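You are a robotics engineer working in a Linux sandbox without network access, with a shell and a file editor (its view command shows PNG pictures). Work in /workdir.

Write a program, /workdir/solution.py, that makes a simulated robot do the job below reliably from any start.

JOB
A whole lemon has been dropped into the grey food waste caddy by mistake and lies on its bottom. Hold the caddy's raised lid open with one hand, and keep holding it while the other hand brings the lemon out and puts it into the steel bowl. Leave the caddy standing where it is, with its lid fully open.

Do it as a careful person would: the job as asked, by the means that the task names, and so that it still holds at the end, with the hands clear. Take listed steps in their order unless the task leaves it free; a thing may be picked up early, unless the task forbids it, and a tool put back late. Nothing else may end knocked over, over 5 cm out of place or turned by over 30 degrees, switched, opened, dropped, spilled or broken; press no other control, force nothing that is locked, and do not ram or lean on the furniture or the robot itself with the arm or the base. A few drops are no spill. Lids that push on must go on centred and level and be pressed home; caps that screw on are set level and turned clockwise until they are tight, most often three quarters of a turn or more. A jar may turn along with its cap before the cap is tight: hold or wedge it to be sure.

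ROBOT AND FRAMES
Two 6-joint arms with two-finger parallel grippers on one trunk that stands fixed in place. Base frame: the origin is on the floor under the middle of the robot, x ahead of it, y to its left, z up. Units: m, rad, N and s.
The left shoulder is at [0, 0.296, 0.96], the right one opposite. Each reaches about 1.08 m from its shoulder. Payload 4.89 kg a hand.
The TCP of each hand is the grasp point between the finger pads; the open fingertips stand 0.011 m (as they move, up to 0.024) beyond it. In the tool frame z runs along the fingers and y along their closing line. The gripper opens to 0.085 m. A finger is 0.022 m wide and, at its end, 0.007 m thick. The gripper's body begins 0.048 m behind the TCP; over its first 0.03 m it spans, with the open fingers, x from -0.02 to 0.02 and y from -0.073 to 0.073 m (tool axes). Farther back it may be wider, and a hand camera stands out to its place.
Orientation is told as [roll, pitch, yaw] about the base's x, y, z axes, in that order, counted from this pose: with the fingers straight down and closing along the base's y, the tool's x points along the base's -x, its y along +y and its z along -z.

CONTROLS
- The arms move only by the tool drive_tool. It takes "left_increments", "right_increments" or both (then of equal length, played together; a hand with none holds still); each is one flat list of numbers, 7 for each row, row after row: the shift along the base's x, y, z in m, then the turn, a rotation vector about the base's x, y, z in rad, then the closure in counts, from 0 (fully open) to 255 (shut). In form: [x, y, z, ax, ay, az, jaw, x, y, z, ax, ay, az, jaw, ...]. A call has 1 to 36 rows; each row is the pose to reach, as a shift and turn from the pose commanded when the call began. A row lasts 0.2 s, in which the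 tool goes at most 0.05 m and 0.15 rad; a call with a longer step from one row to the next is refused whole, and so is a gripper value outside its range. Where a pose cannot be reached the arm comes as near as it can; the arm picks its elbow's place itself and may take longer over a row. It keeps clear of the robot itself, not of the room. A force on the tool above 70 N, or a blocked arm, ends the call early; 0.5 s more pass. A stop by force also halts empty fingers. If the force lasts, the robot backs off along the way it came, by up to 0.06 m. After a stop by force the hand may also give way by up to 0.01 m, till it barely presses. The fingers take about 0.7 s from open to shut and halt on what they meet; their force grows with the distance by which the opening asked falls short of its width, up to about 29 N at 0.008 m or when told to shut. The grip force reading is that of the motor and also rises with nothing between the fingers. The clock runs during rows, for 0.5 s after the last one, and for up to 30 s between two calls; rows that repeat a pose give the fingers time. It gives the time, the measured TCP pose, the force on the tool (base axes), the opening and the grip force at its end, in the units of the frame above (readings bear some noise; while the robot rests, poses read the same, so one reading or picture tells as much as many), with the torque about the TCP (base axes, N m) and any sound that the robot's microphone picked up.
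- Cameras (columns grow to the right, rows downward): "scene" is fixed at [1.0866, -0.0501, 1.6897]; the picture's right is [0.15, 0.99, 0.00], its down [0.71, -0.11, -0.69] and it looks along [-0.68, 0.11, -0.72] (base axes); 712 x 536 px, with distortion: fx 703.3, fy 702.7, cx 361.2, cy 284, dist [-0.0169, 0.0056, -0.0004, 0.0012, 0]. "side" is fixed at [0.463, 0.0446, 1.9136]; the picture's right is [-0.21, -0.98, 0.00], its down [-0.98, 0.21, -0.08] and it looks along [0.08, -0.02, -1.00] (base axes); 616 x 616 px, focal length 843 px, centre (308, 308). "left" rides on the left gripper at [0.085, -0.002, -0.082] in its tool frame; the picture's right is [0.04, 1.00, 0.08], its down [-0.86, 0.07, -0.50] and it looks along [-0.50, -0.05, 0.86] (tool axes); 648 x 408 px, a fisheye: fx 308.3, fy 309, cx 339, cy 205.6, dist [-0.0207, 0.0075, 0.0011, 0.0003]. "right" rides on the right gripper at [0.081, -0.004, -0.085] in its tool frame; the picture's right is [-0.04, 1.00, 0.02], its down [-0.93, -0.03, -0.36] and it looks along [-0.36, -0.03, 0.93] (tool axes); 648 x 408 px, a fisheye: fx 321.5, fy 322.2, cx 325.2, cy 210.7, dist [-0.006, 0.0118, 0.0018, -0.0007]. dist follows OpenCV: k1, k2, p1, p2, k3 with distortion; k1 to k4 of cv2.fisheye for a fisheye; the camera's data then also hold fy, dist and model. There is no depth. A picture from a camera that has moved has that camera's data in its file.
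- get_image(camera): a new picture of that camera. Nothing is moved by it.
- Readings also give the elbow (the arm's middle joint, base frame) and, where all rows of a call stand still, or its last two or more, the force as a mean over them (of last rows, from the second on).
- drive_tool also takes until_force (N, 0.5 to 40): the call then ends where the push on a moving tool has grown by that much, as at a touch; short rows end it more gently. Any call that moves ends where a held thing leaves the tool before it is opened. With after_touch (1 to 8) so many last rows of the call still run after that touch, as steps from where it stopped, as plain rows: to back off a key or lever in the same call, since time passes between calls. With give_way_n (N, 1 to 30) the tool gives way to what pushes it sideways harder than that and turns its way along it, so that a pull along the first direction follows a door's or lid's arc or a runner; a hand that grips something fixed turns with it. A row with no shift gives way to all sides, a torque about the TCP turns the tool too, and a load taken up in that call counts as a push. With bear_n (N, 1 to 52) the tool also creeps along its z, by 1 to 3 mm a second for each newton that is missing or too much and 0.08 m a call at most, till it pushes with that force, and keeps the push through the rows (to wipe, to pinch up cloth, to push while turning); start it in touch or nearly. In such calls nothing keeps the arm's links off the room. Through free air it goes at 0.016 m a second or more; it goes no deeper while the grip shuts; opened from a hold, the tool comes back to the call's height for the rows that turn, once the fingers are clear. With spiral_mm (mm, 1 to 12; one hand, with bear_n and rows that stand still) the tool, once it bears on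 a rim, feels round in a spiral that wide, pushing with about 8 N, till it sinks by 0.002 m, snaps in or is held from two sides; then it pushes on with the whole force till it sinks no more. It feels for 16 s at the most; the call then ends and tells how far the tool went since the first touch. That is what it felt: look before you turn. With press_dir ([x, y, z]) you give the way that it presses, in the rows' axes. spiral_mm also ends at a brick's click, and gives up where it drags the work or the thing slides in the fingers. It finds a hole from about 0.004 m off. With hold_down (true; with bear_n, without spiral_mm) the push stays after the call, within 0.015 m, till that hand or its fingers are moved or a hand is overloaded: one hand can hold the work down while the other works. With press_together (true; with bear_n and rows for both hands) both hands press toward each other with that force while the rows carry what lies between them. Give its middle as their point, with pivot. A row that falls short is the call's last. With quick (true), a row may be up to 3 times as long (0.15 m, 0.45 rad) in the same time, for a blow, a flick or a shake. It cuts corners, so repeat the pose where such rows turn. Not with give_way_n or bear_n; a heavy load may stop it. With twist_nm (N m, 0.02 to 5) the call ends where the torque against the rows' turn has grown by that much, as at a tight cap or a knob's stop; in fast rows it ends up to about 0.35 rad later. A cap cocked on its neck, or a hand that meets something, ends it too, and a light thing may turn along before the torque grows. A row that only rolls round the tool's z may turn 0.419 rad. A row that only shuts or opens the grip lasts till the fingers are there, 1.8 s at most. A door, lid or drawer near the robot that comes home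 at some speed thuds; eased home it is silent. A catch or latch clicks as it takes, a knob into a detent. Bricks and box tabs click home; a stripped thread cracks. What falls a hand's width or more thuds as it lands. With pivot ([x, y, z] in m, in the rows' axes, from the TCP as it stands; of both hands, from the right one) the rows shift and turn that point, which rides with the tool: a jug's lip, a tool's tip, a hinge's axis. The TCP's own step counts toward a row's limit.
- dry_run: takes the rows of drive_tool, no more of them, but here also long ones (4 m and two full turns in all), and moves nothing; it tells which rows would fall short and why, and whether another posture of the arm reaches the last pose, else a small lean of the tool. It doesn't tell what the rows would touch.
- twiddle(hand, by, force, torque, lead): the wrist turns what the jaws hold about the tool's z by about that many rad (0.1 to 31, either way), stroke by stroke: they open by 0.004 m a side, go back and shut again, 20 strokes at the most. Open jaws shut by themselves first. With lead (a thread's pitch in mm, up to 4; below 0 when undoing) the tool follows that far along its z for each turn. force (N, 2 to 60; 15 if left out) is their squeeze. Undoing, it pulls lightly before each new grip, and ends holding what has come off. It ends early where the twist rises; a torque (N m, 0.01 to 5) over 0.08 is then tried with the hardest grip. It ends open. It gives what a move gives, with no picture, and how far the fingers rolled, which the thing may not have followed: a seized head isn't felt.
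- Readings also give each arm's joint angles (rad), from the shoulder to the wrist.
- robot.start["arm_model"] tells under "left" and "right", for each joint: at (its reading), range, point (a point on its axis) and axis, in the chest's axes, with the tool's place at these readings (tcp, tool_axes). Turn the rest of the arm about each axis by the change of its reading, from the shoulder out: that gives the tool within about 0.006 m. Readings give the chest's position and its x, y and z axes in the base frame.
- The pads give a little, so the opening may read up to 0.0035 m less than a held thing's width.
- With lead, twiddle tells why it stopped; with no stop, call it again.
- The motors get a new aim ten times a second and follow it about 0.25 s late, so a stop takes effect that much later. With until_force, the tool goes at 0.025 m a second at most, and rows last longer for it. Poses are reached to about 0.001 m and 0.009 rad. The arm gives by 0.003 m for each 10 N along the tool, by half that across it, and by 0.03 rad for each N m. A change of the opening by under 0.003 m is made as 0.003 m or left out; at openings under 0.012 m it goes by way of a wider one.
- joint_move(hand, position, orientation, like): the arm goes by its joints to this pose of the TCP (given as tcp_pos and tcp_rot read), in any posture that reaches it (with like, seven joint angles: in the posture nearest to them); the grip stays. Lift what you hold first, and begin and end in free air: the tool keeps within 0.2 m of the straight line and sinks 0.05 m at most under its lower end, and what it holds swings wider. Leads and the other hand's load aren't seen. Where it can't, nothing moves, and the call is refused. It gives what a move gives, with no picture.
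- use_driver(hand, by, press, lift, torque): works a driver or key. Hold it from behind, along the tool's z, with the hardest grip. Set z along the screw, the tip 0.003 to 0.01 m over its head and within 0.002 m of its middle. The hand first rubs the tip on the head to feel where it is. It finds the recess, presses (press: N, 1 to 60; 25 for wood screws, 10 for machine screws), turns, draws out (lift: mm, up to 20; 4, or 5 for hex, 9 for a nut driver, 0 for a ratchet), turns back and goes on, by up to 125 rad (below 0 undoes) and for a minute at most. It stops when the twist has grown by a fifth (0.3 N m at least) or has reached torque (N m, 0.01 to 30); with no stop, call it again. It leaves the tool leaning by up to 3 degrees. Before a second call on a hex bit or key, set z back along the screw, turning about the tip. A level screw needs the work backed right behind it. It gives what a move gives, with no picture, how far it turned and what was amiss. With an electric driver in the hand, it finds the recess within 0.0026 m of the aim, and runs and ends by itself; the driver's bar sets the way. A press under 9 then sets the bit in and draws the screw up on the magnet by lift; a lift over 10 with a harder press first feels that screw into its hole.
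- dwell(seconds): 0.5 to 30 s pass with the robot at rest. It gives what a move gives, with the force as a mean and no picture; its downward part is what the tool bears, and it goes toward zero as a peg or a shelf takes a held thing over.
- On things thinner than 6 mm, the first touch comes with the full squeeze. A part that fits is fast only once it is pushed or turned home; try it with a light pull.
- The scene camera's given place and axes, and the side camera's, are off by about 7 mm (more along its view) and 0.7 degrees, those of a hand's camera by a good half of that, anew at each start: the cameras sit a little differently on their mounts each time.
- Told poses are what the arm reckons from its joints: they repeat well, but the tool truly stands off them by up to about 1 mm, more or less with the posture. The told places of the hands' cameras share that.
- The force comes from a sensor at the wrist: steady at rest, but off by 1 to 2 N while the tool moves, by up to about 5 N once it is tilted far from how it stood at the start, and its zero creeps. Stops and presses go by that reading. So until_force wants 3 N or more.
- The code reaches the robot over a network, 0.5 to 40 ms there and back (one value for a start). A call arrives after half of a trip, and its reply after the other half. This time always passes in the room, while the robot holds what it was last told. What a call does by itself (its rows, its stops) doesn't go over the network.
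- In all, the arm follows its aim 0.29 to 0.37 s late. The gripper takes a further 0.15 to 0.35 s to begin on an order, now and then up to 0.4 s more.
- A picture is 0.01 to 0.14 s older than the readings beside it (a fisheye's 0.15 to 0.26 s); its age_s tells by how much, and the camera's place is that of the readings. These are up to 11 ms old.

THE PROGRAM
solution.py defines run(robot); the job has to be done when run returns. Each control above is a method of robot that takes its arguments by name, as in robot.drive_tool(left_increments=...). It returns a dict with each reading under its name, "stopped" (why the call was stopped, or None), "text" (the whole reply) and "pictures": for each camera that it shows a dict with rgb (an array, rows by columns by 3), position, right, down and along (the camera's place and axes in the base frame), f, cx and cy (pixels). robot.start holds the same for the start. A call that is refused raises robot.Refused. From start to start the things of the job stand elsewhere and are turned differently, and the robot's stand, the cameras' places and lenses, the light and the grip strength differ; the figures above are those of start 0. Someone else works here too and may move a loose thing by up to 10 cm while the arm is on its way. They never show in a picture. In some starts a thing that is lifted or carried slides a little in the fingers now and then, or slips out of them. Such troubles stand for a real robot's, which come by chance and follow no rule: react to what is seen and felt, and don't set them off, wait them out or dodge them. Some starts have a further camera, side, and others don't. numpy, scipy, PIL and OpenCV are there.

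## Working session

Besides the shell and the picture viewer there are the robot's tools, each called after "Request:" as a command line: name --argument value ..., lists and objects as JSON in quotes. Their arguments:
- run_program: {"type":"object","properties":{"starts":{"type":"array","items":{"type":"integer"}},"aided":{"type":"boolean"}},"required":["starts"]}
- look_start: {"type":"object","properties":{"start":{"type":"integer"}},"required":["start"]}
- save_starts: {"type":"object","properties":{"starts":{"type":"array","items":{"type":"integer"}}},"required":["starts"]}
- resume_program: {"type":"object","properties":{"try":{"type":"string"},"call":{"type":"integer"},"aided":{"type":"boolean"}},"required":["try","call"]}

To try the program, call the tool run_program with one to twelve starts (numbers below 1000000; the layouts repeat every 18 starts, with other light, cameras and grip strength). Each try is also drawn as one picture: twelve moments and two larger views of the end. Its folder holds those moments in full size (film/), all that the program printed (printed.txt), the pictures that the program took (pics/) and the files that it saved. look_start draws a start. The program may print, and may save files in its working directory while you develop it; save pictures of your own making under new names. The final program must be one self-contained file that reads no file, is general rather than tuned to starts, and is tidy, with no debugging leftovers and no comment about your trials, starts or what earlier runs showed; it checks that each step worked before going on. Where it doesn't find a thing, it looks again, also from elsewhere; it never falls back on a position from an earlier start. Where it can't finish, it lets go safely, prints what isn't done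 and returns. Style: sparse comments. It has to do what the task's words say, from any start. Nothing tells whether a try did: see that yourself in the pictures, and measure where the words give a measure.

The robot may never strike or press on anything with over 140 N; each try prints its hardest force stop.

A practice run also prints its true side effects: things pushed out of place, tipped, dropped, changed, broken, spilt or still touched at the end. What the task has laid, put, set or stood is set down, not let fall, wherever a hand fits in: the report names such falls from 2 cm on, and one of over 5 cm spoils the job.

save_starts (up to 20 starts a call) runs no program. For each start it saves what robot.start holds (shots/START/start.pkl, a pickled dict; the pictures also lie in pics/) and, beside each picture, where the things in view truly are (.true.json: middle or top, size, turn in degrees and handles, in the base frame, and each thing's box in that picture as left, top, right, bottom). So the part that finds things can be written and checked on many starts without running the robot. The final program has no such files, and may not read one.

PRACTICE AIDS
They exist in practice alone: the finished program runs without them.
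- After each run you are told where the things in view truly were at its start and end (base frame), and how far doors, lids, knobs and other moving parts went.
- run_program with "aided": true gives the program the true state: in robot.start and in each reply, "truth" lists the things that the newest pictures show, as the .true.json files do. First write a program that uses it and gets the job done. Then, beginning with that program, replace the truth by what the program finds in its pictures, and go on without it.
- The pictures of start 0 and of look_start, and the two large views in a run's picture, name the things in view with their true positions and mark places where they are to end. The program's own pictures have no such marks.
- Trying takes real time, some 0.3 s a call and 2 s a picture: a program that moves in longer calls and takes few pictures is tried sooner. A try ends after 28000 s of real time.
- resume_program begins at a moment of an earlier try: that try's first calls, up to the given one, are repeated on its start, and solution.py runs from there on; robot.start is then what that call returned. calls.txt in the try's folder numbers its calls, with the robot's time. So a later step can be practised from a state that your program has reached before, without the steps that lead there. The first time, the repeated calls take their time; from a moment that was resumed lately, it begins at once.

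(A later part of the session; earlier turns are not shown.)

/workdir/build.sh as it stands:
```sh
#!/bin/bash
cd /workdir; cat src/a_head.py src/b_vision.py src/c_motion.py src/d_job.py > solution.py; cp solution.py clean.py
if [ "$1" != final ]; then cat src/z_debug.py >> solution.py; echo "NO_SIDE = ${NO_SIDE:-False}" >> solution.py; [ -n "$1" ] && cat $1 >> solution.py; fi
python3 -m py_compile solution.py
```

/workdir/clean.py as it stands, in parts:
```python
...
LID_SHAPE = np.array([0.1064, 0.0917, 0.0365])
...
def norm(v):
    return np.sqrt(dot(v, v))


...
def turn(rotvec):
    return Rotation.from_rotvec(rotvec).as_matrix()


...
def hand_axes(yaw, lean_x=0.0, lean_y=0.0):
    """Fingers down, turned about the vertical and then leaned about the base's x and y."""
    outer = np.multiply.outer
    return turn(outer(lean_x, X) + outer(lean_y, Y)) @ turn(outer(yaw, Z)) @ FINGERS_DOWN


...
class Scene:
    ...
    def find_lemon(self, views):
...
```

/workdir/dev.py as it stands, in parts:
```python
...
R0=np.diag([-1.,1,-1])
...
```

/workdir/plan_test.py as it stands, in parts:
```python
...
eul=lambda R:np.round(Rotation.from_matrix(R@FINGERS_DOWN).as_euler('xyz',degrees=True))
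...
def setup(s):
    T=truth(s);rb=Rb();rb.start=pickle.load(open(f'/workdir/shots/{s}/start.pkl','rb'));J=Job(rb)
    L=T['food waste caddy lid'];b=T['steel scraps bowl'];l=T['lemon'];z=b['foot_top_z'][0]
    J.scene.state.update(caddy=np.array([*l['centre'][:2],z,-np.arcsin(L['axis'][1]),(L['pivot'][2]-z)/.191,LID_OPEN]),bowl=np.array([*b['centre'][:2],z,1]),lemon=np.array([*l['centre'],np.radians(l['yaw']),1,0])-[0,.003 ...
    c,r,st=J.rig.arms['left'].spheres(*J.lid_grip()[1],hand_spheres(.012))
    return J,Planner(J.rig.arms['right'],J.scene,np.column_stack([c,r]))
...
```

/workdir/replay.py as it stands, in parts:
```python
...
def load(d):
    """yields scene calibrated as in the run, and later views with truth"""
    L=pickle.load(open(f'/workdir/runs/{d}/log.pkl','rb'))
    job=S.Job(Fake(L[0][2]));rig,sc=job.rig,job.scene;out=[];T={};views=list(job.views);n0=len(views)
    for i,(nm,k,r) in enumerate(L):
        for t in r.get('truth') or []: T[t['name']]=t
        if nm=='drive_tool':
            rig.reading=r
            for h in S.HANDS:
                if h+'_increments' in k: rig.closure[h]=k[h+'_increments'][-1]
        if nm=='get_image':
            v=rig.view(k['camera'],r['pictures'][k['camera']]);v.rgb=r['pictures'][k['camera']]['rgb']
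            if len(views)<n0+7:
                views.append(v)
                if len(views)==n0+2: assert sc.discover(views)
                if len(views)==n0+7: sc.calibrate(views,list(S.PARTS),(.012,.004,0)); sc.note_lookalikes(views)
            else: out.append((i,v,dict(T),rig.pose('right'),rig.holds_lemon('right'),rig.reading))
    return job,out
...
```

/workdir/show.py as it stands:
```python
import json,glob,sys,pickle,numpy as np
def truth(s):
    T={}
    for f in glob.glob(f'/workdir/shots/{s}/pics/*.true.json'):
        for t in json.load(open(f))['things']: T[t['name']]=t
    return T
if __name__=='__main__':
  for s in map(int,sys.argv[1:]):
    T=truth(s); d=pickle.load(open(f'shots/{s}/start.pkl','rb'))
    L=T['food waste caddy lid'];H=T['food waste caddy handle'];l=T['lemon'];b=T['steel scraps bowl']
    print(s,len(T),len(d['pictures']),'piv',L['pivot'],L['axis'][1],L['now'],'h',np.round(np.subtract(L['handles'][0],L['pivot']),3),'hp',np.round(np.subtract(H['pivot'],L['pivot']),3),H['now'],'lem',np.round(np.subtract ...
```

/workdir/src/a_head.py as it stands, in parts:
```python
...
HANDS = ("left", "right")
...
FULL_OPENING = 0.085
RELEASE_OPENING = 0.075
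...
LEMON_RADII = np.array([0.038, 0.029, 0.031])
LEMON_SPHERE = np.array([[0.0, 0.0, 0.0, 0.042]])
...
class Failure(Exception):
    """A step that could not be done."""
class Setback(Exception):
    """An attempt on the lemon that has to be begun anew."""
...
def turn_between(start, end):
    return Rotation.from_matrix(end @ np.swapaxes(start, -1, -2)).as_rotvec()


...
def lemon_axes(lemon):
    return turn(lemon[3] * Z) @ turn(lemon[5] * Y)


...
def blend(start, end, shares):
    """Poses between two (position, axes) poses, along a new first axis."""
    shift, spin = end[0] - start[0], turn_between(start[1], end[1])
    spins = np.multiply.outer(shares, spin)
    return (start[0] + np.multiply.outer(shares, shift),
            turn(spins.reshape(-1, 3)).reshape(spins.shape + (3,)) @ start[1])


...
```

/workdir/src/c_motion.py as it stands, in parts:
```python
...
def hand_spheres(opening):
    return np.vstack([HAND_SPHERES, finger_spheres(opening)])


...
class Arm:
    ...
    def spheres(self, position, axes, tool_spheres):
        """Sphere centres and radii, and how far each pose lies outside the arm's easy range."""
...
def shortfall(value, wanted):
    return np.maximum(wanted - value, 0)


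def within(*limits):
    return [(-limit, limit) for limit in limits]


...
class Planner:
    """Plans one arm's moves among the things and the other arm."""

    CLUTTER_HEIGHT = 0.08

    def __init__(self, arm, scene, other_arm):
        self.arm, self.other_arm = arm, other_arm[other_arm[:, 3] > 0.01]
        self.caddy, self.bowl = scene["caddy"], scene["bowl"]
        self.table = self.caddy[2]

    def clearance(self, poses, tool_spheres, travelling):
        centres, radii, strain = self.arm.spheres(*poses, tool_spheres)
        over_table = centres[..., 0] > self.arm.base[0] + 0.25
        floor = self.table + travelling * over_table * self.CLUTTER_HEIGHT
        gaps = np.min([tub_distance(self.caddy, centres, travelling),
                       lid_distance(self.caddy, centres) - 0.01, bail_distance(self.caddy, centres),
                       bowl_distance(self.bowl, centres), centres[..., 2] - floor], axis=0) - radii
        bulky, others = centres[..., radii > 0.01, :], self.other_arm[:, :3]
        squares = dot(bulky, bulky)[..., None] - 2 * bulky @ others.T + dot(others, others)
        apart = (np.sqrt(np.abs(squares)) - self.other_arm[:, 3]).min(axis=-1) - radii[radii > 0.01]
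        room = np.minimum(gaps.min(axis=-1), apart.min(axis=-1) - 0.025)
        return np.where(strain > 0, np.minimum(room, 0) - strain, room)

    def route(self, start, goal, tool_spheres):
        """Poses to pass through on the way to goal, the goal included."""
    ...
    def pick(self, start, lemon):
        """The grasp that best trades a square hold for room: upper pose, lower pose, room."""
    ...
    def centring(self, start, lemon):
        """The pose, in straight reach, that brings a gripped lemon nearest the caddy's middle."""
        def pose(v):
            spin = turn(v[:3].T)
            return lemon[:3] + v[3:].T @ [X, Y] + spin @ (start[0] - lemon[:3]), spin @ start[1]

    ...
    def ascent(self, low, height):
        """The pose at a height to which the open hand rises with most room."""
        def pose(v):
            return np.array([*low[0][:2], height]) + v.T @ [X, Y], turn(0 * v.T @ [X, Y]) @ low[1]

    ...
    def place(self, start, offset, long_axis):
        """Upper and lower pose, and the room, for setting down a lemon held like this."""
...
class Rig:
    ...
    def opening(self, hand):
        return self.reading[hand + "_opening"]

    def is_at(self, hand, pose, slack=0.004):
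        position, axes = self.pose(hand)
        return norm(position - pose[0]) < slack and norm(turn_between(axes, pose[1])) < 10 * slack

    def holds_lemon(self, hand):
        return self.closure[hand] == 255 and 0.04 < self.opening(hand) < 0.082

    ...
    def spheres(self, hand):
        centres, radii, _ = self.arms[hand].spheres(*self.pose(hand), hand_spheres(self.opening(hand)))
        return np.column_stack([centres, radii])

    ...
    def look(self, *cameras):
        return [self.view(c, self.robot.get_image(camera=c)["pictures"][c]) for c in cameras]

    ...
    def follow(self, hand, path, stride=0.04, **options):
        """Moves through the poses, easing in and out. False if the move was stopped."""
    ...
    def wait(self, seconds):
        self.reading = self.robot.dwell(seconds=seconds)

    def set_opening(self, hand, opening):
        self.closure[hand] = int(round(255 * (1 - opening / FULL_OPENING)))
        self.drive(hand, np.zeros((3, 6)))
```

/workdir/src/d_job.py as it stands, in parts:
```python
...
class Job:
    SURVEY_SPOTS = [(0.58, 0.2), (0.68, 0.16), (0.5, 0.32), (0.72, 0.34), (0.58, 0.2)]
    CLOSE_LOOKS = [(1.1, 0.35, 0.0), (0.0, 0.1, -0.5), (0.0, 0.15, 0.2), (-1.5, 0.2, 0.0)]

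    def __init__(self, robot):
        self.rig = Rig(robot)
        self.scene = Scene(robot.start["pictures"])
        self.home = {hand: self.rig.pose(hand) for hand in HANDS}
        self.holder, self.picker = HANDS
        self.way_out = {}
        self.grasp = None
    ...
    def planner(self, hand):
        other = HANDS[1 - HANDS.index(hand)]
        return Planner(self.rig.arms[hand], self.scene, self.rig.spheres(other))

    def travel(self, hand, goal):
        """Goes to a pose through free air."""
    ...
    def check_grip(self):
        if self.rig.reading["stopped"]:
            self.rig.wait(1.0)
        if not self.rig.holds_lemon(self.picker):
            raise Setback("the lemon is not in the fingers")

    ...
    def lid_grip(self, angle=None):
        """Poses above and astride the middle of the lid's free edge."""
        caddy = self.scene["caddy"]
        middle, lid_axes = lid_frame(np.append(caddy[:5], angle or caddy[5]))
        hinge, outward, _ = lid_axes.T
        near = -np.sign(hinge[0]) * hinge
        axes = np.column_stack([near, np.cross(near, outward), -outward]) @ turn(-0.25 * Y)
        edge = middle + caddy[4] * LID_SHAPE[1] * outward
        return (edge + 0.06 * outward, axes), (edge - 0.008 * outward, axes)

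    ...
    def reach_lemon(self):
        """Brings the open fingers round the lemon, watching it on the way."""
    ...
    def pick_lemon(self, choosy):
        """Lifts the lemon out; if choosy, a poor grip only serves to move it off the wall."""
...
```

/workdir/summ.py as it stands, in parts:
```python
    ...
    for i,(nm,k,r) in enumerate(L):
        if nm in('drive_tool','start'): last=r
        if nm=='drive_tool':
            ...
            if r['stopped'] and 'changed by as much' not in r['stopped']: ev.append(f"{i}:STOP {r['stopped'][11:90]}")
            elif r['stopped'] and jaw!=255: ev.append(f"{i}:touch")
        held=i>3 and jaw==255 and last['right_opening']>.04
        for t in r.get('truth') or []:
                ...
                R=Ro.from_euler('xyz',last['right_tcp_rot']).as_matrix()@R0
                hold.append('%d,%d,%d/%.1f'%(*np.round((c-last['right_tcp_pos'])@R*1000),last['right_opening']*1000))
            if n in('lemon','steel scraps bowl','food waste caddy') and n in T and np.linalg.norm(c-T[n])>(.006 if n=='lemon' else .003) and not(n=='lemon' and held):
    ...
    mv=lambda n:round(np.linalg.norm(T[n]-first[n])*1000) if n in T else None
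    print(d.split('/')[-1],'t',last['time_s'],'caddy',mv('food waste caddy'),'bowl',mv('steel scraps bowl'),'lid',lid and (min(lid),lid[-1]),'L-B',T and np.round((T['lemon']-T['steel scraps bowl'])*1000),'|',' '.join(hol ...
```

Request:
resume_program --try "008_start6" --call 34 --aided true

```text
start 6: the program ran to its end; ended at 106 s after 11 calls; force stops 0; side effects: caddy lid is still touched; picture: runs/014_start6/film.png
truly, at the start (base frame, m): food waste caddy lid middle [0.636, -0.087, 1.103], turned to 108.0 degrees (shut 0.0, open 108.0); lemon middle [0.625, -0.211, 0.87], turned -95.0 degrees; steel scraps bowl middle [0.585, 0.098, 0.873], turned -168.0 degrees; food waste caddy handle middle [0.633, -0.122, 0.983], turned to -94.0 degrees (shut -94.0, open 94.0)
truly, at the end (base frame, m): food waste caddy lid middle [0.636, -0.087, 1.103], turned to 107.4 degrees (shut 0.0, open 108.0); lemon middle [0.61, -0.216, 0.87], turned -91.0 degrees; steel scraps bowl middle [0.585, 0.098, 0.873], turned -168.0 degrees; food waste caddy middle [0.625, -0.209, 0.927], turned -5.0 degrees; food waste caddy handle middle [0.633, -0.121, 0.983], turned to -94.0 degrees (shut -94.0, open 94.0); ice lolly mould middle [0.804, -0.21, 0.886], turned -95.0 degrees; ice lolly mould middle [0.809, -0.15, 0.886], turned -95.0 degrees; lolly mould stand middle [0.832, -0.152, 0.861], turned -95.0 degrees; ice lolly mould middle [0.85, -0.214, 0.886], turned -95.0 degrees; ice lolly mould middle [0.813, -0.091, 0.886], turned -95.0 degrees; ice lolly mould middle [0.854, -0.154, 0.886], turned -95.0 degrees; ice lolly mould middle [0.859, -0.094, 0.886], turned -95.0 degrees; pineapple chunk middle [0.791, 0.068, 0.857], turned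 -38.0 degrees; measuring jug middle [0.784, -0.509, 0.91], turned -152.0 degrees; pineapple chunk middle [0.817, 0.058, 0.854], turned 10.0 degrees; pineapple chunk middle [0.845, 0.06, 0.854], turned -39.0 degrees
truly, parts that move: food waste caddy lid turns from 0 (shut) to 108 (open) degrees: 108 at the start, 107.4 to 108 on the way, 107.4 at the end; food waste caddy handle turns from -94 (shut) to 94 (open) degrees: -94 at the start, -94 to -94 on the way, -94 at the end
95.0 85 56.7 0.0619 16.5 3.4 ([0.611, -0.216, 0.87], -91.0, 27) 
97.0 95 53.3 0.0605 19.4 3.0 ([0.611, -0.216, 0.87], -91.0, 27) 
99.2 105 50.0 0.0581 21.3 4.5 ([0.611, -0.216, 0.87], -91.0, 27) 
100.5 105 50.0 0.0581 20.9 -1.8 ([0.61, -0.216, 0.888], -91.0, 27) 
103.2 105 50.0 0.0581 20.2 -2.0 ([0.61, -0.216, 0.888], -91.0, 27) 
104.5 105 50.0 0.0577 20.8 1.5 ([0.611, -0.216, 0.87], -91.0, 26)
```

Request:
resume_program --try "008_start9" --call 34 --aided true

```text
start 9: the program ran to its end; ended at 101 s after 12 calls; force stops 0; side effects: caddy lid is still touched; picture: runs/015_start9/film.png
truly, at the start (base frame, m): food waste caddy lid middle [0.651, -0.094, 1.141], turned to 108.0 degrees (shut 0.0, open 108.0); lemon middle [0.637, -0.235, 0.872], turned -96.0 degrees; steel scraps bowl middle [0.663, 0.179, 0.875], turned -62.0 degrees; food waste caddy handle middle [0.647, -0.134, 1.005], turned to -94.0 degrees (shut -94.0, open 94.0); food waste caddy middle [0.637, -0.235, 0.941], turned -6.0 degrees
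truly, at the end (base frame, m): food waste caddy lid middle [0.651, -0.094, 1.141], turned to 107.5 degrees (shut 0.0, open 108.0); lemon middle [0.624, -0.235, 0.872], turned -90.0 degrees; steel scraps bowl middle [0.663, 0.179, 0.875], turned -62.0 degrees; food waste caddy middle [0.637, -0.234, 0.941], turned -6.0 degrees; food waste caddy handle middle [0.648, -0.133, 1.005], turned to -94.0 degrees (shut -94.0, open 94.0); ice lolly mould middle [0.825, -0.238, 0.887], turned -96.0 degrees; ice lolly mould middle [0.831, -0.179, 0.887], turned -96.0 degrees; lolly stick middle [0.824, -0.322, 0.843], turned -96.0 degrees; lolly stick middle [0.825, -0.337, 0.843], turned -95.0 degrees; lolly stick middle [0.82, -0.351, 0.843], turned -97.0 degrees; small dish middle [0.821, -0.359, 0.843], turned -96.0 degrees; lolly stick middle [0.819, -0.366, 0.843], turned -95.0 degrees; lolly mould stand middle [0.853, -0.181, 0.862], turned -96.0 degrees; lolly stick middle [0.82, -0.381, 0.843], turned -97.0 degrees; ice lolly mould middle [0.837, -0.119, 0.887], turned -96.0 degrees; lolly stick middle [0.816, -0.395, 0.843], turned -95.0 degrees
truly, parts that move: food waste caddy lid turns from 0 (shut) to 108 (open) degrees: 108 at the start, 107.4 to 108 on the way, 107.5 at the end; food waste caddy handle turns from -94 (shut) to 94 (open) degrees: -94 at the start, -94 to -94 on the way, -94 at the end
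92.7 105 50.0 0.0536 14.3 4.6 ([0.624, -0.235, 0.872], -90.0, 27) 
94.2 115 46.7 0.0529 25.8 5.2 ([0.624, -0.235, 0.872], -90.0, 27) 
95.5 115 46.7 0.0529 25.3 -0.8 ([0.624, -0.235, 0.891], -90.0, 27) 
98.2 115 46.7 0.0529 25.8 -0.9 ([0.624, -0.235, 0.891], -90.0, 27) 
99.5 115 46.7 0.0529 25.4 3.2 ([0.624, -0.235, 0.872], -90.0, 27)
```

```bash
cd /workdir && python3 - <<'E'
def rep(a,b,n=1):
    global s
    assert s.count(a)==n,(s.count(a),a); s=s.replace(a,b)
p='src/c_motion.py'; s=open(p).read()
rep('self.arm, self.other_arm = arm, other_arm[other_arm[:, 3] > 0.01]','self.arm, self.other_arm = arm, other_arm')
rep('apart.min(axis=-1) - 0.025)','apart.min(axis=-1) - self.ARMS_APART)')
rep('''    CLUTTER_HEIGHT = 0.08
''','''    CLUTTER_HEIGHT = 0.08
    ARMS_APART = 0.032
''')
open(p,'w').write(s)
p='src/d_job.py'; s=open(p).read()
rep('turn(-0.25 * Y)','turn(self.LID_LEAN * Y)')
rep('edge = middle + caddy[4] * LID_SHAPE[1] * outward','edge = middle + caddy[4] * LID_SHAPE[1] * outward - self.LID_FAR * near')
rep('''    CLOSE_LOOKS =''','''    LID_LEAN, LID_FAR = -0.25, 0.0
    CLOSE_LOOKS =''')
open(p,'w').write(s)
E
./build.sh
cat > /tmp/t8.py <<'E'
import sys;sys.path.insert(0,'/workdir')
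from plan_test import *
far=float(sys.argv[1])
for lean in (-.25,0,.25,.5):
  Job.LID_LEAN=lean;Job.LID_FAR=far;row=[]
  for s in (8,6,12,10,11,15,7,2,3):
    J,P=setup(s);ax=hand_axes(-.9)
    st=J.rig.arms['left'].spheres(*J.lid_grip()[0],hand_spheres(.012))[2]
    h,l,r=P.place((None,ax),np.zeros(3),turn(.4*Z)@X)
    c,rad,_=P.arm.spheres(*h,hand_spheres(.075));o=P.other_arm;d=norm(c[:,None]-o[None,:,:3])-rad[:,None]-o[:,3];k=np.unravel_index(d.argmin(),d.shape)
    row.append(f"{s}:{r*1000:.0f}/{d.min()*1000:.0f}@{k[1]} t{np.degrees(np.arccos(-l[1][2,2])):.0f}"+('!' if st>0 else ''))
  print(far,lean,*row,sep='  ')
E
export OMP_NUM_THREADS=1; python3 /tmp/t8.py 0 > /tmp/o0 & python3 /tmp/t8.py 0.04 >/tmp/o1; wait; cat /tmp/o0 /tmp/o1
```

```text
0.0  -0.25  8:7/40@25 t25  6:6/38@48 t28  12:8/40@48 t17  10:11/43@16 t2  11:8/40@48 t20  15:11/44@48 t6  7:13/58@41 t18  2:8/44@41 t20  3:8/40@46 t18
0.0  0  8:7/39@46 t25  6:6/38@46 t28  12:8/44@41 t17!  10:11/43@46 t1  11:8/42@41 t20  15:11/43@41 t6  7:13/63@61 t18  2:8/51@61 t20!  3:8/51@46 t18
0.0  0.25  8:7/39@46 t25  6:6/38@13 t30!  12:-3/29@12 t23!  10:11/43@13 t11!  11:8/49@61 t20!  15:11/43@41 t6!  7:11/58@13 t17!  2:6/38@12 t34!  3:8/40@6 t18!
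0.0  0.5  8:4/36@6 t36!  6:2/35@6 t36!  12:-3/29@7 t45!  10:2/34@11 t45!  11:5/37@7 t38!  15:5/37@12 t37!  7:2/34@8 t43!  2:1/33@11 t42!  3:3/35@6 t35!
0.04  -0.25  8:7/39@48 t24  6:6/38@48 t28  12:9/50@48 t17  10:11/43@16 t3  11:8/41@46 t20  15:11/43@48 t6  7:13/77@46 t18  2:8/55@46 t20  3:8/43@46 t18
0.04  0  8:7/41@46 t25  6:6/47@14 t28!  12:8/40@13 t18!  10:11/43@15 t3!  11:8/57@46 t20  15:11/54@41 t6  7:13/72@14 t18!  2:8/52@14 t20!  3:8/62@14 t18!
0.04  0.25  8:7/39@13 t27!  6:2/51@6 t36!  12:1/34@7 t44!  10:4/36@12 t28!  11:8/40@13 t20!  15:9/41@14 t14!  7:4/36@12 t41!  2:3/35@11 t40!  3:3/42@6 t35!
0.04  0.5  8:4/41@6 t35!  6:2/35@6 t36!  12:-23/9@13 t28!  10:-1/31@11 t47!  11:-6/28@6 t47!  15:-9/26@6 t48!  7:-2/30@8 t46!  2:-6/26@6 t47!  3:3/35@6 t35!
```

```bash
cd /workdir && cat > ed.py <<'E'
class F:
    def __init__(s,p): s.p='/workdir/src/'+p; s.s=open(s.p).read()
    def __enter__(s): return s
    def __exit__(s,e,*a):
        if not e: open(s.p,'w').write(s.s)
    def __call__(s,a,b,n=1):
        assert s.s.count(a)==n,(s.s.count(a),a); s.s=s.s.replace(a,b)
    def between(s,a,b,new):
        i=s.s.index(a);j=s.s.index(b,i); s.s=s.s[:i]+new+s.s[j:]
E
python3 - <<'E'
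from ed import F
with F('d_job.py') as f:
    f('turn(self.LID_LEAN * Y)','turn(-0.25 * Y)')
    f(' - self.LID_FAR * near','')
    f('''    LID_LEAN, LID_FAR = -0.25, 0.0
''','')
    f.between('    def travel','    def let_go','''    def travel(self, hand, goal):
        """Goes to a pose through free air."""
        rig = self.rig
        loaded = self.loaded and hand == self.picker
        spheres = np.vstack([hand_spheres(rig.opening(hand)), LEMON_SPHERE * loaded])
        for slack in (0.004, 0.004, 0.02):
            path = self.planner(hand).route(rig.pose(hand), goal, spheres)
            if loaded:
                self.keep_grip()
            rig.follow(hand, path)
            if loaded:
                self.keep_grip()
            if rig.is_at(hand, goal, slack):
                return
        raise Failure(f"the {hand} arm did not reach its goal")

    def keep_grip(self):
        """Closes in small steps to a light squeeze, since a hard one would crush the lemon."""
        rig, hand = self.rig, self.picker
        rig.wait(0.5)
        while rig.squeeze(hand) < LIGHT_SQUEEZE and rig.asked[hand] > 0.04:
            rig.set_opening(hand, rig.asked[hand] - 1 / 300)
        self.loaded = rig.squeeze(hand) >= LIGHT_SQUEEZE
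        if not self.loaded:
            raise Setback("the lemon is not in the fingers")

    def back_out(self, hand):
        """Leaves the caddy, bowl or lid the way that the hand came."""
        if hand not in self.way_out:
            return
        for slack in (0.004, 0.004, 0.02):
            self.rig.follow(hand, [self.way_out[hand]], stride=0.02)
            if self.rig.is_at(hand, self.way_out[hand], slack):
                del self.way_out[hand]
                return
        raise Failure(f"the {hand} hand could not be drawn back")

''')
    f('''        self.rig.set_opening(hand, opening)
''','''        self.rig.set_opening(hand, opening)
        self.loaded = self.loaded and hand != self.picker
''')
    f('''        self.grasp = None
''','''        self.grasp = None
        self.loaded = False
''')
    f('''return self.rig.closure[self.holder] == 255 and 0.003 < self.rig.opening(self.holder) < 0.022''','''return self.rig.squeeze(self.holder) > 4 and 0.007 < self.rig.opening(self.holder) < 0.022''')
    f('''                rig.set_opening(hand, 0)
''','''                rig.set_opening(hand, LID_OPENING)
''')
    f('''        rig.set_opening(hand, 0)
        self.check_grip()
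''','''        rig.set_opening(hand, RELEASE_OPENING)
        self.keep_grip()
''')
    f('self.check_grip()','self.keep_grip()',2)
    f('rig.opening(hand) > 0.067','rig.opening(hand) > 0.069')
    f('if self.rig.holds_lemon(self.picker):','if self.loaded:')
with F('c_motion.py') as f:
    f('self.closure = dict.fromkeys(HANDS, 0)','self.asked = dict.fromkeys(HANDS, FULL_OPENING)')
    f.between('    def holds_lemon','    def spheres(self, hand)','''    def squeeze(self, hand):
        return self.reading[hand + "_gripper_force"]

''')
    f('''        rows = np.column_stack([steps, np.full(len(steps), self.closure[hand])])
''','''        closure = round(255 * (1 - self.asked[hand] / FULL_OPENING))
        rows = np.column_stack([steps, np.full(len(steps), closure)])
''')
    f('self.closure[hand] = int(round(255 * (1 - opening / FULL_OPENING)))','self.asked[hand] = opening')
with F('a_head.py') as f:
    f('''RELEASE_OPENING = 0.075
''','''RELEASE_OPENING = 0.075
LID_OPENING = 0.005
LIGHT_SQUEEZE = 8.0
''')
with F('z_debug.py') as f:
    f('''r[h + "_opening"], "F"''','''r[h + "_opening"], r[h + "_gripper_force"], "F"''')
E
sed -i "s/if h+'_increments' in k: rig.closure\[h\]=k\[h+'_increments'\]\[-1\]/pass/; s/rig.holds_lemon('right')/rig.squeeze('right')>3/; s/if nm=='drive_tool':/if nm in('drive_tool','dwell'):/" replay.py
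python3 - <<'E'
s=open('/workdir/summ.py').read()
s=s.replace("held=i>3 and jaw==255 and last['right_opening']>.04","held=last['right_gripper_force']>3").replace("and jaw!=255","and r['right_gripper_force']<3").replace("if nm in('drive_tool','start')","if nm in('drive_tool','start','dwell')")
s=s.replace("'%d,%d,%d/%.1f'%(","'%d,%d,%d/%.0f/%.0fN'%(").replace("last['right_opening']*1000))","last['right_opening']*1000,last['right_gripper_force']));fs.append(last['right_gripper_force'])").replace("hold=[]","hold=[];fs=[0]").replace("' '.join(hold[:2]+hold[-2:-1])","' '.join(hold[1:2]+hold[-2:-1]),'max',max(fs)")
s=s.replace(",open(d+'/printed.txt').read().strip()[-200:]","")
open('/workdir/summ.py','w').write(s)
E
./build.sh
```

```text
(no output)
```

Request:
run_program --starts '[8,6]' --aided true

```text
start 8: the program ran to its end; ended at 124 s after 64 calls; force stops 0; side effects: none; picture: runs/016_start8/film.png
truly, at the start (base frame, m): food waste caddy lid middle [0.618, -0.029, 1.104], turned to 108.0 degrees (shut 0.0, open 108.0); lemon middle [0.622, -0.15, 0.876], turned -88.0 degrees; steel scraps bowl middle [0.537, 0.156, 0.88], turned -78.0 degrees; food waste caddy handle middle [0.619, -0.063, 0.987], turned to -94.0 degrees (shut -94.0, open 94.0); food waste caddy middle [0.622, -0.15, 0.931], turned 2.0 degrees
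truly, at the end (base frame, m): food waste caddy lid middle [0.618, -0.027, 1.104], turned to 108.0 degrees (shut 0.0, open 108.0); lemon middle [0.542, 0.145, 0.874], turned 166.0 degrees; steel scraps bowl middle [0.525, 0.157, 0.88], turned -99.0 degrees; food waste caddy handle middle [0.619, -0.061, 0.987], turned to -94.0 degrees (shut -94.0, open 94.0); food waste caddy middle [0.622, -0.148, 0.931], turned 2.0 degrees
truly, parts that move: food waste caddy lid turns from 0 (shut) to 108 (open) degrees: 108 at the start, 106.9 to 108 on the way, 108 at the end; food waste caddy handle turns from -94 (shut) to 94 (open) degrees: -94 at the start, -94 to -94 on the way, -94 at the end
Looking again: the lemon is not in the fingers

start 6: the program ran to its end; ended at 171 s after 87 calls; force stops 0; side effects: none; picture: runs/016_start6/film.png
truly, at the start (base frame, m): food waste caddy lid middle [0.636, -0.087, 1.103], turned to 108.0 degrees (shut 0.0, open 108.0); lemon middle [0.625, -0.211, 0.87], turned -95.0 degrees; steel scraps bowl middle [0.585, 0.098, 0.873], turned -168.0 degrees; food waste caddy handle middle [0.633, -0.122, 0.983], turned to -94.0 degrees (shut -94.0, open 94.0)
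truly, at the end (base frame, m): food waste caddy lid middle [0.637, -0.085, 1.103], turned to 108.0 degrees (shut 0.0, open 108.0); lemon middle [0.6, 0.087, 0.87], turned -57.0 degrees; steel scraps bowl middle [0.586, 0.098, 0.873], turned -168.0 degrees; food waste caddy handle middle [0.634, -0.119, 0.983], turned to -94.0 degrees (shut -94.0, open 94.0)
truly, parts that move: food waste caddy lid turns from 0 (shut) to 108 (open) degrees: 108 at the start, 107.1 to 108 on the way, 108 at the end; food waste caddy handle turns from -94 (shut) to 94 (open) degrees: -94 at the start, -94 to -94 on the way, -94 at the end
Looking again: the lemon has moved
```

```bash
cd /workdir && python3 summ.py 016; grep -E "^[0-9]" runs/016_start8/log.txt | tail -n +10 | cut -c1-125
```

```text
016_start6 t 171.5 caddy 3 bowl 1 lid (107.1, 108.0) L-B [ 14. -11.  -3.] | 3,2,1/62/10N 10,1,4/56/14N max 15.9 | 28:lemon[-11,-4,0] 76:lemon[16,-14,-4]
016_start8 t 123.9 caddy 2 bowl 12 lid (106.9, 108.0) L-B [ 17. -12.  -6.] | 4,3,2/63/10N 4,3,2/63/10N max 10.4 | 45:STOP row 27 (right hand): the held thing left the tool; the commanded pose is now th 45:lemon[-76,330,-205] 45:bowl[-12,1,1] 46:lemon[-3,-34,-3]
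17 37.9 left 7 [0.6164, 0.0159, 1.2407] jaw 0.0 0.0853 0.0 F [0.5, -0.6, 2.4] [0.6, -0.6, 0.1] 
20 41.9 left 12 [0.618, -0.0065, 1.1767] jaw 0.0 0.0853 0.1 F [0.6, -0.4, 2.5] [0.3, -0.3, -0.1] 
22 44.2 left 3 [0.618, -0.0065, 1.1766] jaw 165.0 0.0296 0.1 F [0.5, -0.6, 2.7] [0.3, -0.7, 0.0] 
23 46.0 left 3 [0.618, -0.0065, 1.1766] jaw 240.0 0.0113 15.9 F [0.4, -0.2, 2.9] [0.7, -0.3, 0.0] 
24 54.5 right 4 [0.6213, -0.156, 1.0828] jaw 0.0 0.0853 0.0 F [0.2, -0.2, 3.0] [0.2, -0.8, 0.1] 
26 62.2 right 24 [0.6233, -0.1537, 0.9307] jaw 0.0 0.0853 0.1 F [0.5, 0.3, 3.4] [0.4, -0.6, 0.3] 
28 65.5 right 10 [0.6246, -0.1525, 0.8762] jaw 0.0 0.0853 0.0 F [0.8, 0.1, 2.5] [0.3, -0.1, 0.4] 
30 67.2 right 3 [0.6245, -0.1525, 0.8762] jaw 30.0 0.0751 0.1 F [0.8, 0.2, 3.0] [0.0, -0.3, 0.3] 
32 69.3 right 3 [0.6246, -0.1525, 0.8762] jaw 40.0 0.0719 0.1 F [0.8, 0.2, 2.7] [0.1, -0.2, 0.2] 
33 70.5 right 3 [0.6245, -0.1525, 0.8762] jaw 50.0 0.0684 0.1 F [0.4, 0.4, 3.7] [0.3, -0.3, 0.4] 
34 71.7 right 3 [0.6245, -0.1526, 0.8762] jaw 60.0 0.0655 0.8 F [0.3, 0.5, 3.8] [0.2, -0.6, 0.3] 
35 73.3 right 3 [0.6245, -0.1526, 0.8767] jaw 70.0 0.0641 4.2 F [0.2, 0.4, 3.3] [0.0, 0.0, 2.2] 
36 74.9 right 3 [0.6246, -0.1525, 0.8769] jaw 80.0 0.0632 10.4 F [0.7, -0.1, 2.5] [-0.3, -0.2, 3.6] 
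38 79.0 right 17 [0.622, -0.1558, 1.0822] jaw 80.0 0.0629 9.6 F [0.3, 0.2, 2.8] [0.4, -0.8, -1.7] 
45 92.6 right 27 [0.5033, 0.2113, 0.9879] jaw 80.0 0.0577 0.0 F [0.4, 0.7, 3.8] [-0.5, 0.1, 0.6] stopped in row 27 (right han
47 94.8 right 3 [0.5033, 0.2112, 0.9879] jaw 90.0 0.0545 0.0 F [0.6, 0.4, 2.7] [-0.8, 0.2, 1.1] 
48 96.0 right 3 [0.5033, 0.2112, 0.9879] jaw 100.0 0.0516 0.1 F [0.5, 0.3, 2.7] [-0.6, 0.1, 0.5] 
49 97.2 right 3 [0.5033, 0.2112, 0.9879] jaw 110.0 0.0484 0.0 F [0.3, 0.1, 2.6] [-0.6, -0.5, 1.0] 
50 98.4 right 3 [0.5033, 0.2112, 0.9879] jaw 120.0 0.0455 0.0 F [0.4, 0.3, 2.7] [-0.8, -0.1, 0.9] 
51 99.6 right 3 [0.5033, 0.2112, 0.9879] jaw 130.0 0.0415 0.0 F [0.6, 0.5, 2.7] [-0.5, -0.1, 1.1] 
52 100.8 right 3 [0.5033, 0.2112, 0.9879] jaw 140.0 0.0383 0.1 F [0.7, 0.5, 2.9] [-0.8, -0.3, 1.2] 
53 102.8 right 3 [0.5033, 0.2112, 0.9879] jaw 0.0 0.0853 0.1 F [0.4, 0.1, 2.9] [-0.7, 0.0, 0.8] 
58 114.9 right 26 [0.5347, -0.1693, 1.1979] jaw 0.0 0.0853 0.0 F [0.5, 0.3, 2.5] [0.2, -0.2, 1.6] 
59 117.1 left 3 [0.6181, -0.0062, 1.1771] jaw 0.0 0.0847 0.1 F [0.3, -0.2, 2.5] [0.2, -0.1, 1.3] 
60 119.1 left 7 [0.6169, 0.0139, 1.2412] jaw 0.0 0.0847 0.1 F [0.0, -0.6, 2.7] [0.6, 0.2, 1.6] 
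63 121.3 right 7 [0.441, -0.1753, 1.215] jaw 0.0 0.0853 0.1 F [0.2, -0.8, 2.0] [0.0, -0.2, -0.1] 
64 123.9 left 10 [0.4472, 0.1569, 1.2397] jaw 0.0 0.0847 0.1 F [0.3, 0.1, 0.3] [0.1, -0.3, -0.2] 
```

```bash
cd /workdir && cat > hold.py <<'E'
import sys,glob
from dev import *
for d in sys.argv[1:]:
  L=pickle.load(open(f'/workdir/runs/{d}/log.pkl','rb'));print(d)
  for i,(nm,k,r) in enumerate(L):
    if nm in('drive_tool','dwell') and r['right_gripper_force']>2:
        R=Ro.from_euler('xyz',r['right_tcp_rot']).as_matrix()@R0
        l=[(np.round((np.array(t['centre'])-r['right_tcp_pos'])@R*1000).astype(int).tolist(),round((t['yaw']-np.degrees(r['right_tcp_rot'][2])+90)%180-90),t['tilt']) for t in r.get('truth') or [] if t['name']=='lemon']
        print(' ',i,nm[:2],r['time_s'],r['right_tcp_pos'][2],r['right_opening'],r['right_gripper_force'],*l)
E
python3 hold.py 016_start8 016_start6 008_start17 008_start11
```

```text
016_start8
  35 dr 73.3 0.8767 0.0641 4.2 ([4, 3, 1], -35, 0)
  36 dr 74.9 0.8769 0.0632 10.4 ([4, 3, 2], -35, 0)
  38 dr 79.0 1.0822 0.0629 9.6 ([4, 2, 2], -35, 0)
  39 dw 80.0 1.0826 0.0629 10.4 ([4, 2, 1], -35, 0)
  44 dw 86.7 1.0826 0.0629 9.9 ([4, 2, 1], -35, 1)
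016_start6
  45 dr 105.7 0.8705 0.0623 7.7 ([3, 2, 1], -27, 27)
  46 dr 107.0 0.8706 0.0619 10.0 ([3, 2, 1], -28, 27)
  48 dr 111.2 1.0799 0.0616 8.3 ([4, 2, 1], -26, 26)
  49 dw 112.2 1.0798 0.0616 7.6 ([4, 2, 1], -26, 26)
  50 dr 113.7 1.0807 0.0605 15.9 ([4, 2, 2], -26, 26)
  55 dw 120.2 1.0806 0.0605 15.9 ([4, 2, 2], -26, 26)
  56 dr 126.2 0.982 0.057 6.3 ([10, 1, 4], -11, 43)
  57 dw 127.3 0.982 0.057 7.0 ([10, 1, 4], -12, 43)
  58 dr 128.8 0.9817 0.0563 13.5 ([10, 1, 3], -11, 43)
  62 dw 131.4 0.9817 0.0563 13.5 ([10, 1, 3], -11, 43)
  63 dr 132.8 0.9824 0.0563 12.9 ([11, 1, 3], -13, 43)
  64 dw 133.8 0.9825 0.0563 13.3 ([11, 1, 4], -13, 43)
  68 dw 136.8 0.9825 0.0563 13.6 ([11, 1, 4], -13, 43)
  69 dr 137.9 0.9817 0.0563 13.0 ([10, 1, 4], -12, 41)
  70 dw 138.9 0.9816 0.0563 13.4 ([10, 1, 4], -12, 41)
  74 dr 144.2 0.9032 0.0563 13.5 ([10, 1, 4], -12, 41)
  75 dr 146.7 0.882 0.0563 12.8 ([10, 1, 4], -12, 38)
008_start17
  44 dr 104.1 0.8713 0.0576 34.5 ([4, 1, 2], -26, 27)
  46 dr 108.5 1.0855 0.0547 34.1 ([7, 2, 3], -21, 27)
  51 dr 121.0 0.9813 0.0524 34.4 ([9, 2, 3], -14, 34)
  55 dr 123.5 0.9817 0.0524 34.0 ([9, 0, 4], -15, 33)
  59 dr 129.0 0.8914 0.0524 33.7 ([10, 1, 3], -14, 33)
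  60 dr 131.1 0.8777 0.0524 34.3 ([9, 1, 4], -14, 31)
008_start11
  30 dr 71.1 0.8628 0.0555 22.8 ([2, 1, -1], -21, 3)
  32 dr 75.5 1.0852 0.0532 20.9 ([4, 1, 1], -14, 7)
  37 dr 87.3 0.9748 0.052 19.3 ([3, 0, -3], -12, 26)
  41 dr 92.8 0.8809 0.052 18.8 ([3, 1, -3], -12, 26)
  42 dr 95.1 0.8649 0.0524 19.9 ([3, 1, -3], -12, 25)
```

```bash
cd /workdir && python3 - <<'E'
from ed import F
with F('a_head.py') as f:
    f('LIGHT_SQUEEZE = 8.0\n','JAW_STEP = 0.003\nLIGHT_SQUEEZE = 10.0\nSQUARE_ENOUGH = 0.15\n')
    f('''def in_caddy(''','''def skew(axes, lemon):
    """The angle by which the fingers' closing line is off square to the lemon's length."""
    return np.arcsin(np.abs(axes[..., 1] @ lemon_axes(lemon)[:, 0]).clip(0, 1))


def in_caddy(''')
with F('c_motion.py') as f:
    f('''        long_axis = lemon_axes(lemon)[:, 0]
''','')
    f('''            skew = np.arcsin(np.abs(axes[..., 1] @ long_axis).clip(0, 1))
''','''            askew = skew(axes, lemon)
''')
    f('''+ 5 * skew ** 2 + 100 * shortfall(1.0, skew) + 100 * axes[..., 2, 1] ** 2
''','''+ 5 * askew ** 2 + 4 * (askew > SQUARE_ENOUGH) + 100 * shortfall(1.0, askew)
                    + 100 * axes[..., 2, 1] ** 2
''')
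    f('''        """The pose, in straight reach, that brings a gripped lemon nearest the caddy's middle."""
''','''        """A pose in straight reach that lays a gripped lemon along the middle of the caddy."""
        across = turn(self.caddy[3] * Z) @ Y

''')
    f('''            return (20 * shortfall(room.min(axis=0), 0.003) + 5 * shortfall(room[-1], 0.008)
                    + norm(lemon[:2] + v[3:].T - self.caddy[:2]) + 0.02 * norm(v[:3].T))
''','''            crosswise = np.arcsin(np.abs(turn(v[:3].T) @ lemon_axes(lemon)[:, 0] @ across).clip(0, 1))
            return (20 * shortfall(room.min(axis=0), 0.003) + shortfall(room, 0.008).sum(axis=0)
                    + norm(lemon[:2] + v[3:].T - self.caddy[:2]) + 0.03 * crosswise
                    + 0.02 * norm(v[:2].T) + 0.01 * v[2] ** 2)
''')
    f('within(0.3, 0.3, 0.8, 0.07, 0.07)','within(0.3, 0.3, 1.0, 0.07, 0.07)')
    f('turn(0 * v.T @ [X, Y]) @ low[1]','low[1]')
    f('norm(turn_between(start[1], end[1])) / 0.13)','norm(turn_between(start[1], end[1])) / min(0.13, 0.04 + 2.3 * stride))')
with F('a_head.py') as f:
    f('''    shift, spin = end[0] - start[0], turn_between(start[1], end[1])
''','''    shift, spin = np.broadcast_arrays(end[0] - start[0], turn_between(start[1], end[1]))
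''')
with F('d_job.py') as f:
    f('def keep_grip(self):','def keep_grip(self, squeeze=0.8 * LIGHT_SQUEEZE):')
    f('< LIGHT_SQUEEZE and','< squeeze and'); f('>= LIGHT_SQUEEZE','>= squeeze'); f('- 1 / 300','- JAW_STEP')
    f('            rig.follow(hand, path)\n','            rig.follow(hand, path, 0.03 if loaded else 0.04)\n')
    f.between('    def pick_lemon','    def lower_lemon','''    def pick_lemon(self, choosy):
        """Lifts the lemon out. If choosy, a poor grip only serves to lay it better."""
        rig, scene, hand = self.rig, self.scene, self.picker
        planned = scene["lemon"]
        self.reach_lemon()
        rig.set_opening(hand, RELEASE_OPENING)
        self.keep_grip(LIGHT_SQUEEZE)
        scene.find_lemon(rig.look(hand))
        lemon = np.append(scene["lemon"][:3], planned[3:])
        position, axes = rig.pose(hand)
        secure = (abs((lemon[:3] - position) @ axes[:, 0]) < 0.007
                  and skew(axes, lemon) < SQUARE_ENOUGH + 0.05
                  and rig.opening(hand) < 2 * lemon[4] * LEMON_RADII[2])
        if choosy and not secure:
            if in_caddy(scene["caddy"], lemon):
                planner = self.planner(hand)
                rig.follow(hand, [planner.centring((position, axes), lemon)], 0.01, until_force=12)
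                self.way_out[hand] = planner.ascent(rig.pose(hand), self.way_out[hand][0][2])
            raise Setback("the lemon needs a squarer grip")
        self.back_out(hand)
        self.keep_grip()

''')
E
./build.sh
cat > /tmp/t9.py <<'E'
import sys;sys.path.insert(0,'/workdir')
from plan_test import *
for s in map(int,sys.argv[1:]):
  J,P=setup(s);c=J.scene['caddy']
  for roll in (0,1):
    l=J.scene['lemon']+roll*np.array([-.012,-.005,0,0,0,0]);row=[];st=(None,hand_axes(-.8))
    for k in range(3):
        hi,lo,room=P.pick(st,l);sk=skew(lo[1],l)
        row.append(f"{eul(lo[1])} off {np.round((l[:3]-lo[0])@lo[1]*1000)[:2]} skew {np.degrees(sk):.0f} room {room*1000:.1f}")
        if sk<.2: break
        p=P.centring(lo,l);D=p[1]@lo[1].T;ax=D@lemon_axes(l)[:,0];l=np.array([*(p[0]+D@(l[:3]-lo[0])),np.arctan2(ax[1],ax[0]),1,0]);st=P.ascent(p,hi[0][2])
        row.append(f"-> {eul(p[1])} r {P.clearance(blend(lo,p,np.linspace(0,1,9)),hand_spheres(.085),False).min()*1000:.0f} {P.clearance(blend(st,p,np.linspace(0,1,19)),hand_spheres(.085),False).min()*1000:.0f} {np.round((l[:2]-c[:2])*1000)}")
    print(s,'%.2f'%c[4],*row,sep=' | ')
E
export OMP_NUM_THREADS=1; python3 /tmp/t9.py 0 8 6 11 > /tmp/o0 & python3 /tmp/t9.py 10 16 17 12 5 >/tmp/o1; wait; cat /tmp/o0 /tmp/o1
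```

```text
0 | 0.92 | [-1. 11. 49.] off [-0. -0.] skew 39 room 11.0 | -> [ 5.  7. 38.] r 8 8 [-0.  0.] | [-0.  9. 49.] off [-0.  1.] skew 27 room 11.0 | -> [ 4.  6. 38.] r 8 8 [0. 0.] | [-0.  9. 49.] off [-0.  1.] skew 16 room 11.0 | -> [ 4.  6. 38.] r 8 8 [ 0. -0.]
0 | 0.92 | [-1. 14. 49.] off [-0. -1.] skew 39 room 11.0 | -> [ 7.  8. 38.] r 8 8 [-0. -0.] | [-0.  9. 49.] off [-0.  1.] skew 27 room 11.0 | -> [ 4.  6. 38.] r 8 8 [-0. -0.] | [-0.  9. 49.] off [-0.  1.] skew 15 room 11.0 | -> [ 4.  6. 38.] r 8 8 [-0. -0.]
8 | 0.92 | [ -0.   8. -51.] off [-0. -2.] skew 37 room 10.2 | -> [ -2.   7. -39.] r 8 8 [-0. -0.] | [  1.   9. -49.] off [-0. -1.] skew 26 room 11.0 | -> [ -4.   6. -39.] r 8 8 [ 0. -0.] | [  0.   9. -56.] off [-0. -0.] skew 9 room 7.7
8 | 0.92 | [-1. 14. 53.] off [-0. -0.] skew 39 room 11.0 | -> [ 6.  8. 42.] r 8 8 [-0. -0.] | [-0.  9. 53.] off [-0.  1.] skew 27 room 11.0 | -> [ 3.  6. 42.] r 8 8 [0. 0.] | [-0.  9. 53.] off [-0.  1.] skew 15 room 11.0 | -> [ 4.  6. 42.] r 8 8 [ 0. -0.]
6 | 0.94 | [  0.   7. -59.] off [-0.  0.] skew 36 room 11.0 | -> [ -3.   5. -43.] r 8 8 [-0.  0.] | [  0.   9. -59.] off [-0.  0.] skew 20 room 11.0 | -> [ -4.   6. -43.] r 8 8 [-0.  0.] | [  0.   7. -53.] off [-0.  0.] skew 9 room 11.0
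6 | 0.94 | [-1. 14. 49.] off [-0. -0.] skew 35 room 11.0 | -> [ 6.  9. 33.] r 8 8 [-0. -0.] | [-0.  9. 49.] off [-0. -0.] skew 18 room 11.0 | -> [ 4.  6. 33.] r 8 8 [-0.  0.] | [-0.  7. 42.] off [-0.  0.] skew 8 room 11.0
11 | 1.00 | [  0.   8. -60.] off [-0.  0.] skew 28 room 11.0 | -> [   0.   11. -118.] r 8 11 [0. 0.] | [-0. -0. 38.] off [0. 0.] skew 3 room 11.0
11 | 1.00 | [ -2.   6. -88.] off [-0. -3.] skew 0 room 9.5
10 | 0.95 | [  0.   9. -96.] off [ 0. -0.] skew 0 room 6.2
10 | 0.95 | [ -0.   5. -61.] off [-0. -3.] skew 35 room 10.6 | -> [  0.   5. -42.] r 8 8 [ 0. -0.] | [  0.  10. -68.] off [-0. -0.] skew 9 room 7.8
16 | 0.96 | [  1.   7. -57.] off [-0.  0.] skew 34 room 11.0 | -> [ -3.   5. -35.] r 8 8 [ 0. -0.] | [  0.   9. -60.] off [-0.  0.] skew 9 room 9.6
16 | 0.96 | [ -0.   5. -57.] off [-0. -1.] skew 34 room 11.0 | -> [ -1.   4. -35.] r 8 8 [ 0. -0.] | [  0.   9. -61.] off [-0.  0.] skew 9 room 9.3
17 | 0.97 | [ 0. 12. 86.] off [-0.  0.] skew 2 room 7.5
17 | 0.97 | [ -1.   6. -96.] off [ 0. -2.] skew 0 room 7.6
12 | 1.02 | [  0.   9. -95.] off [-0. -0.] skew 0 room 10.8
12 | 1.02 | [ -1.   6. -95.] off [-0. -2.] skew 0 room 10.6
5 | 1.01 | [  0.   8. -71.] off [-0.  0.] skew 26 room 11.0 | -> [  -0.   10. -129.] r 8 13 [0. 0.] | [ 0. -0. 27.] off [ 0. -0.] skew 2 room 11.0
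5 | 1.01 | [ -1.   6. -96.] off [-0. -2.] skew 1 room 10.3
```

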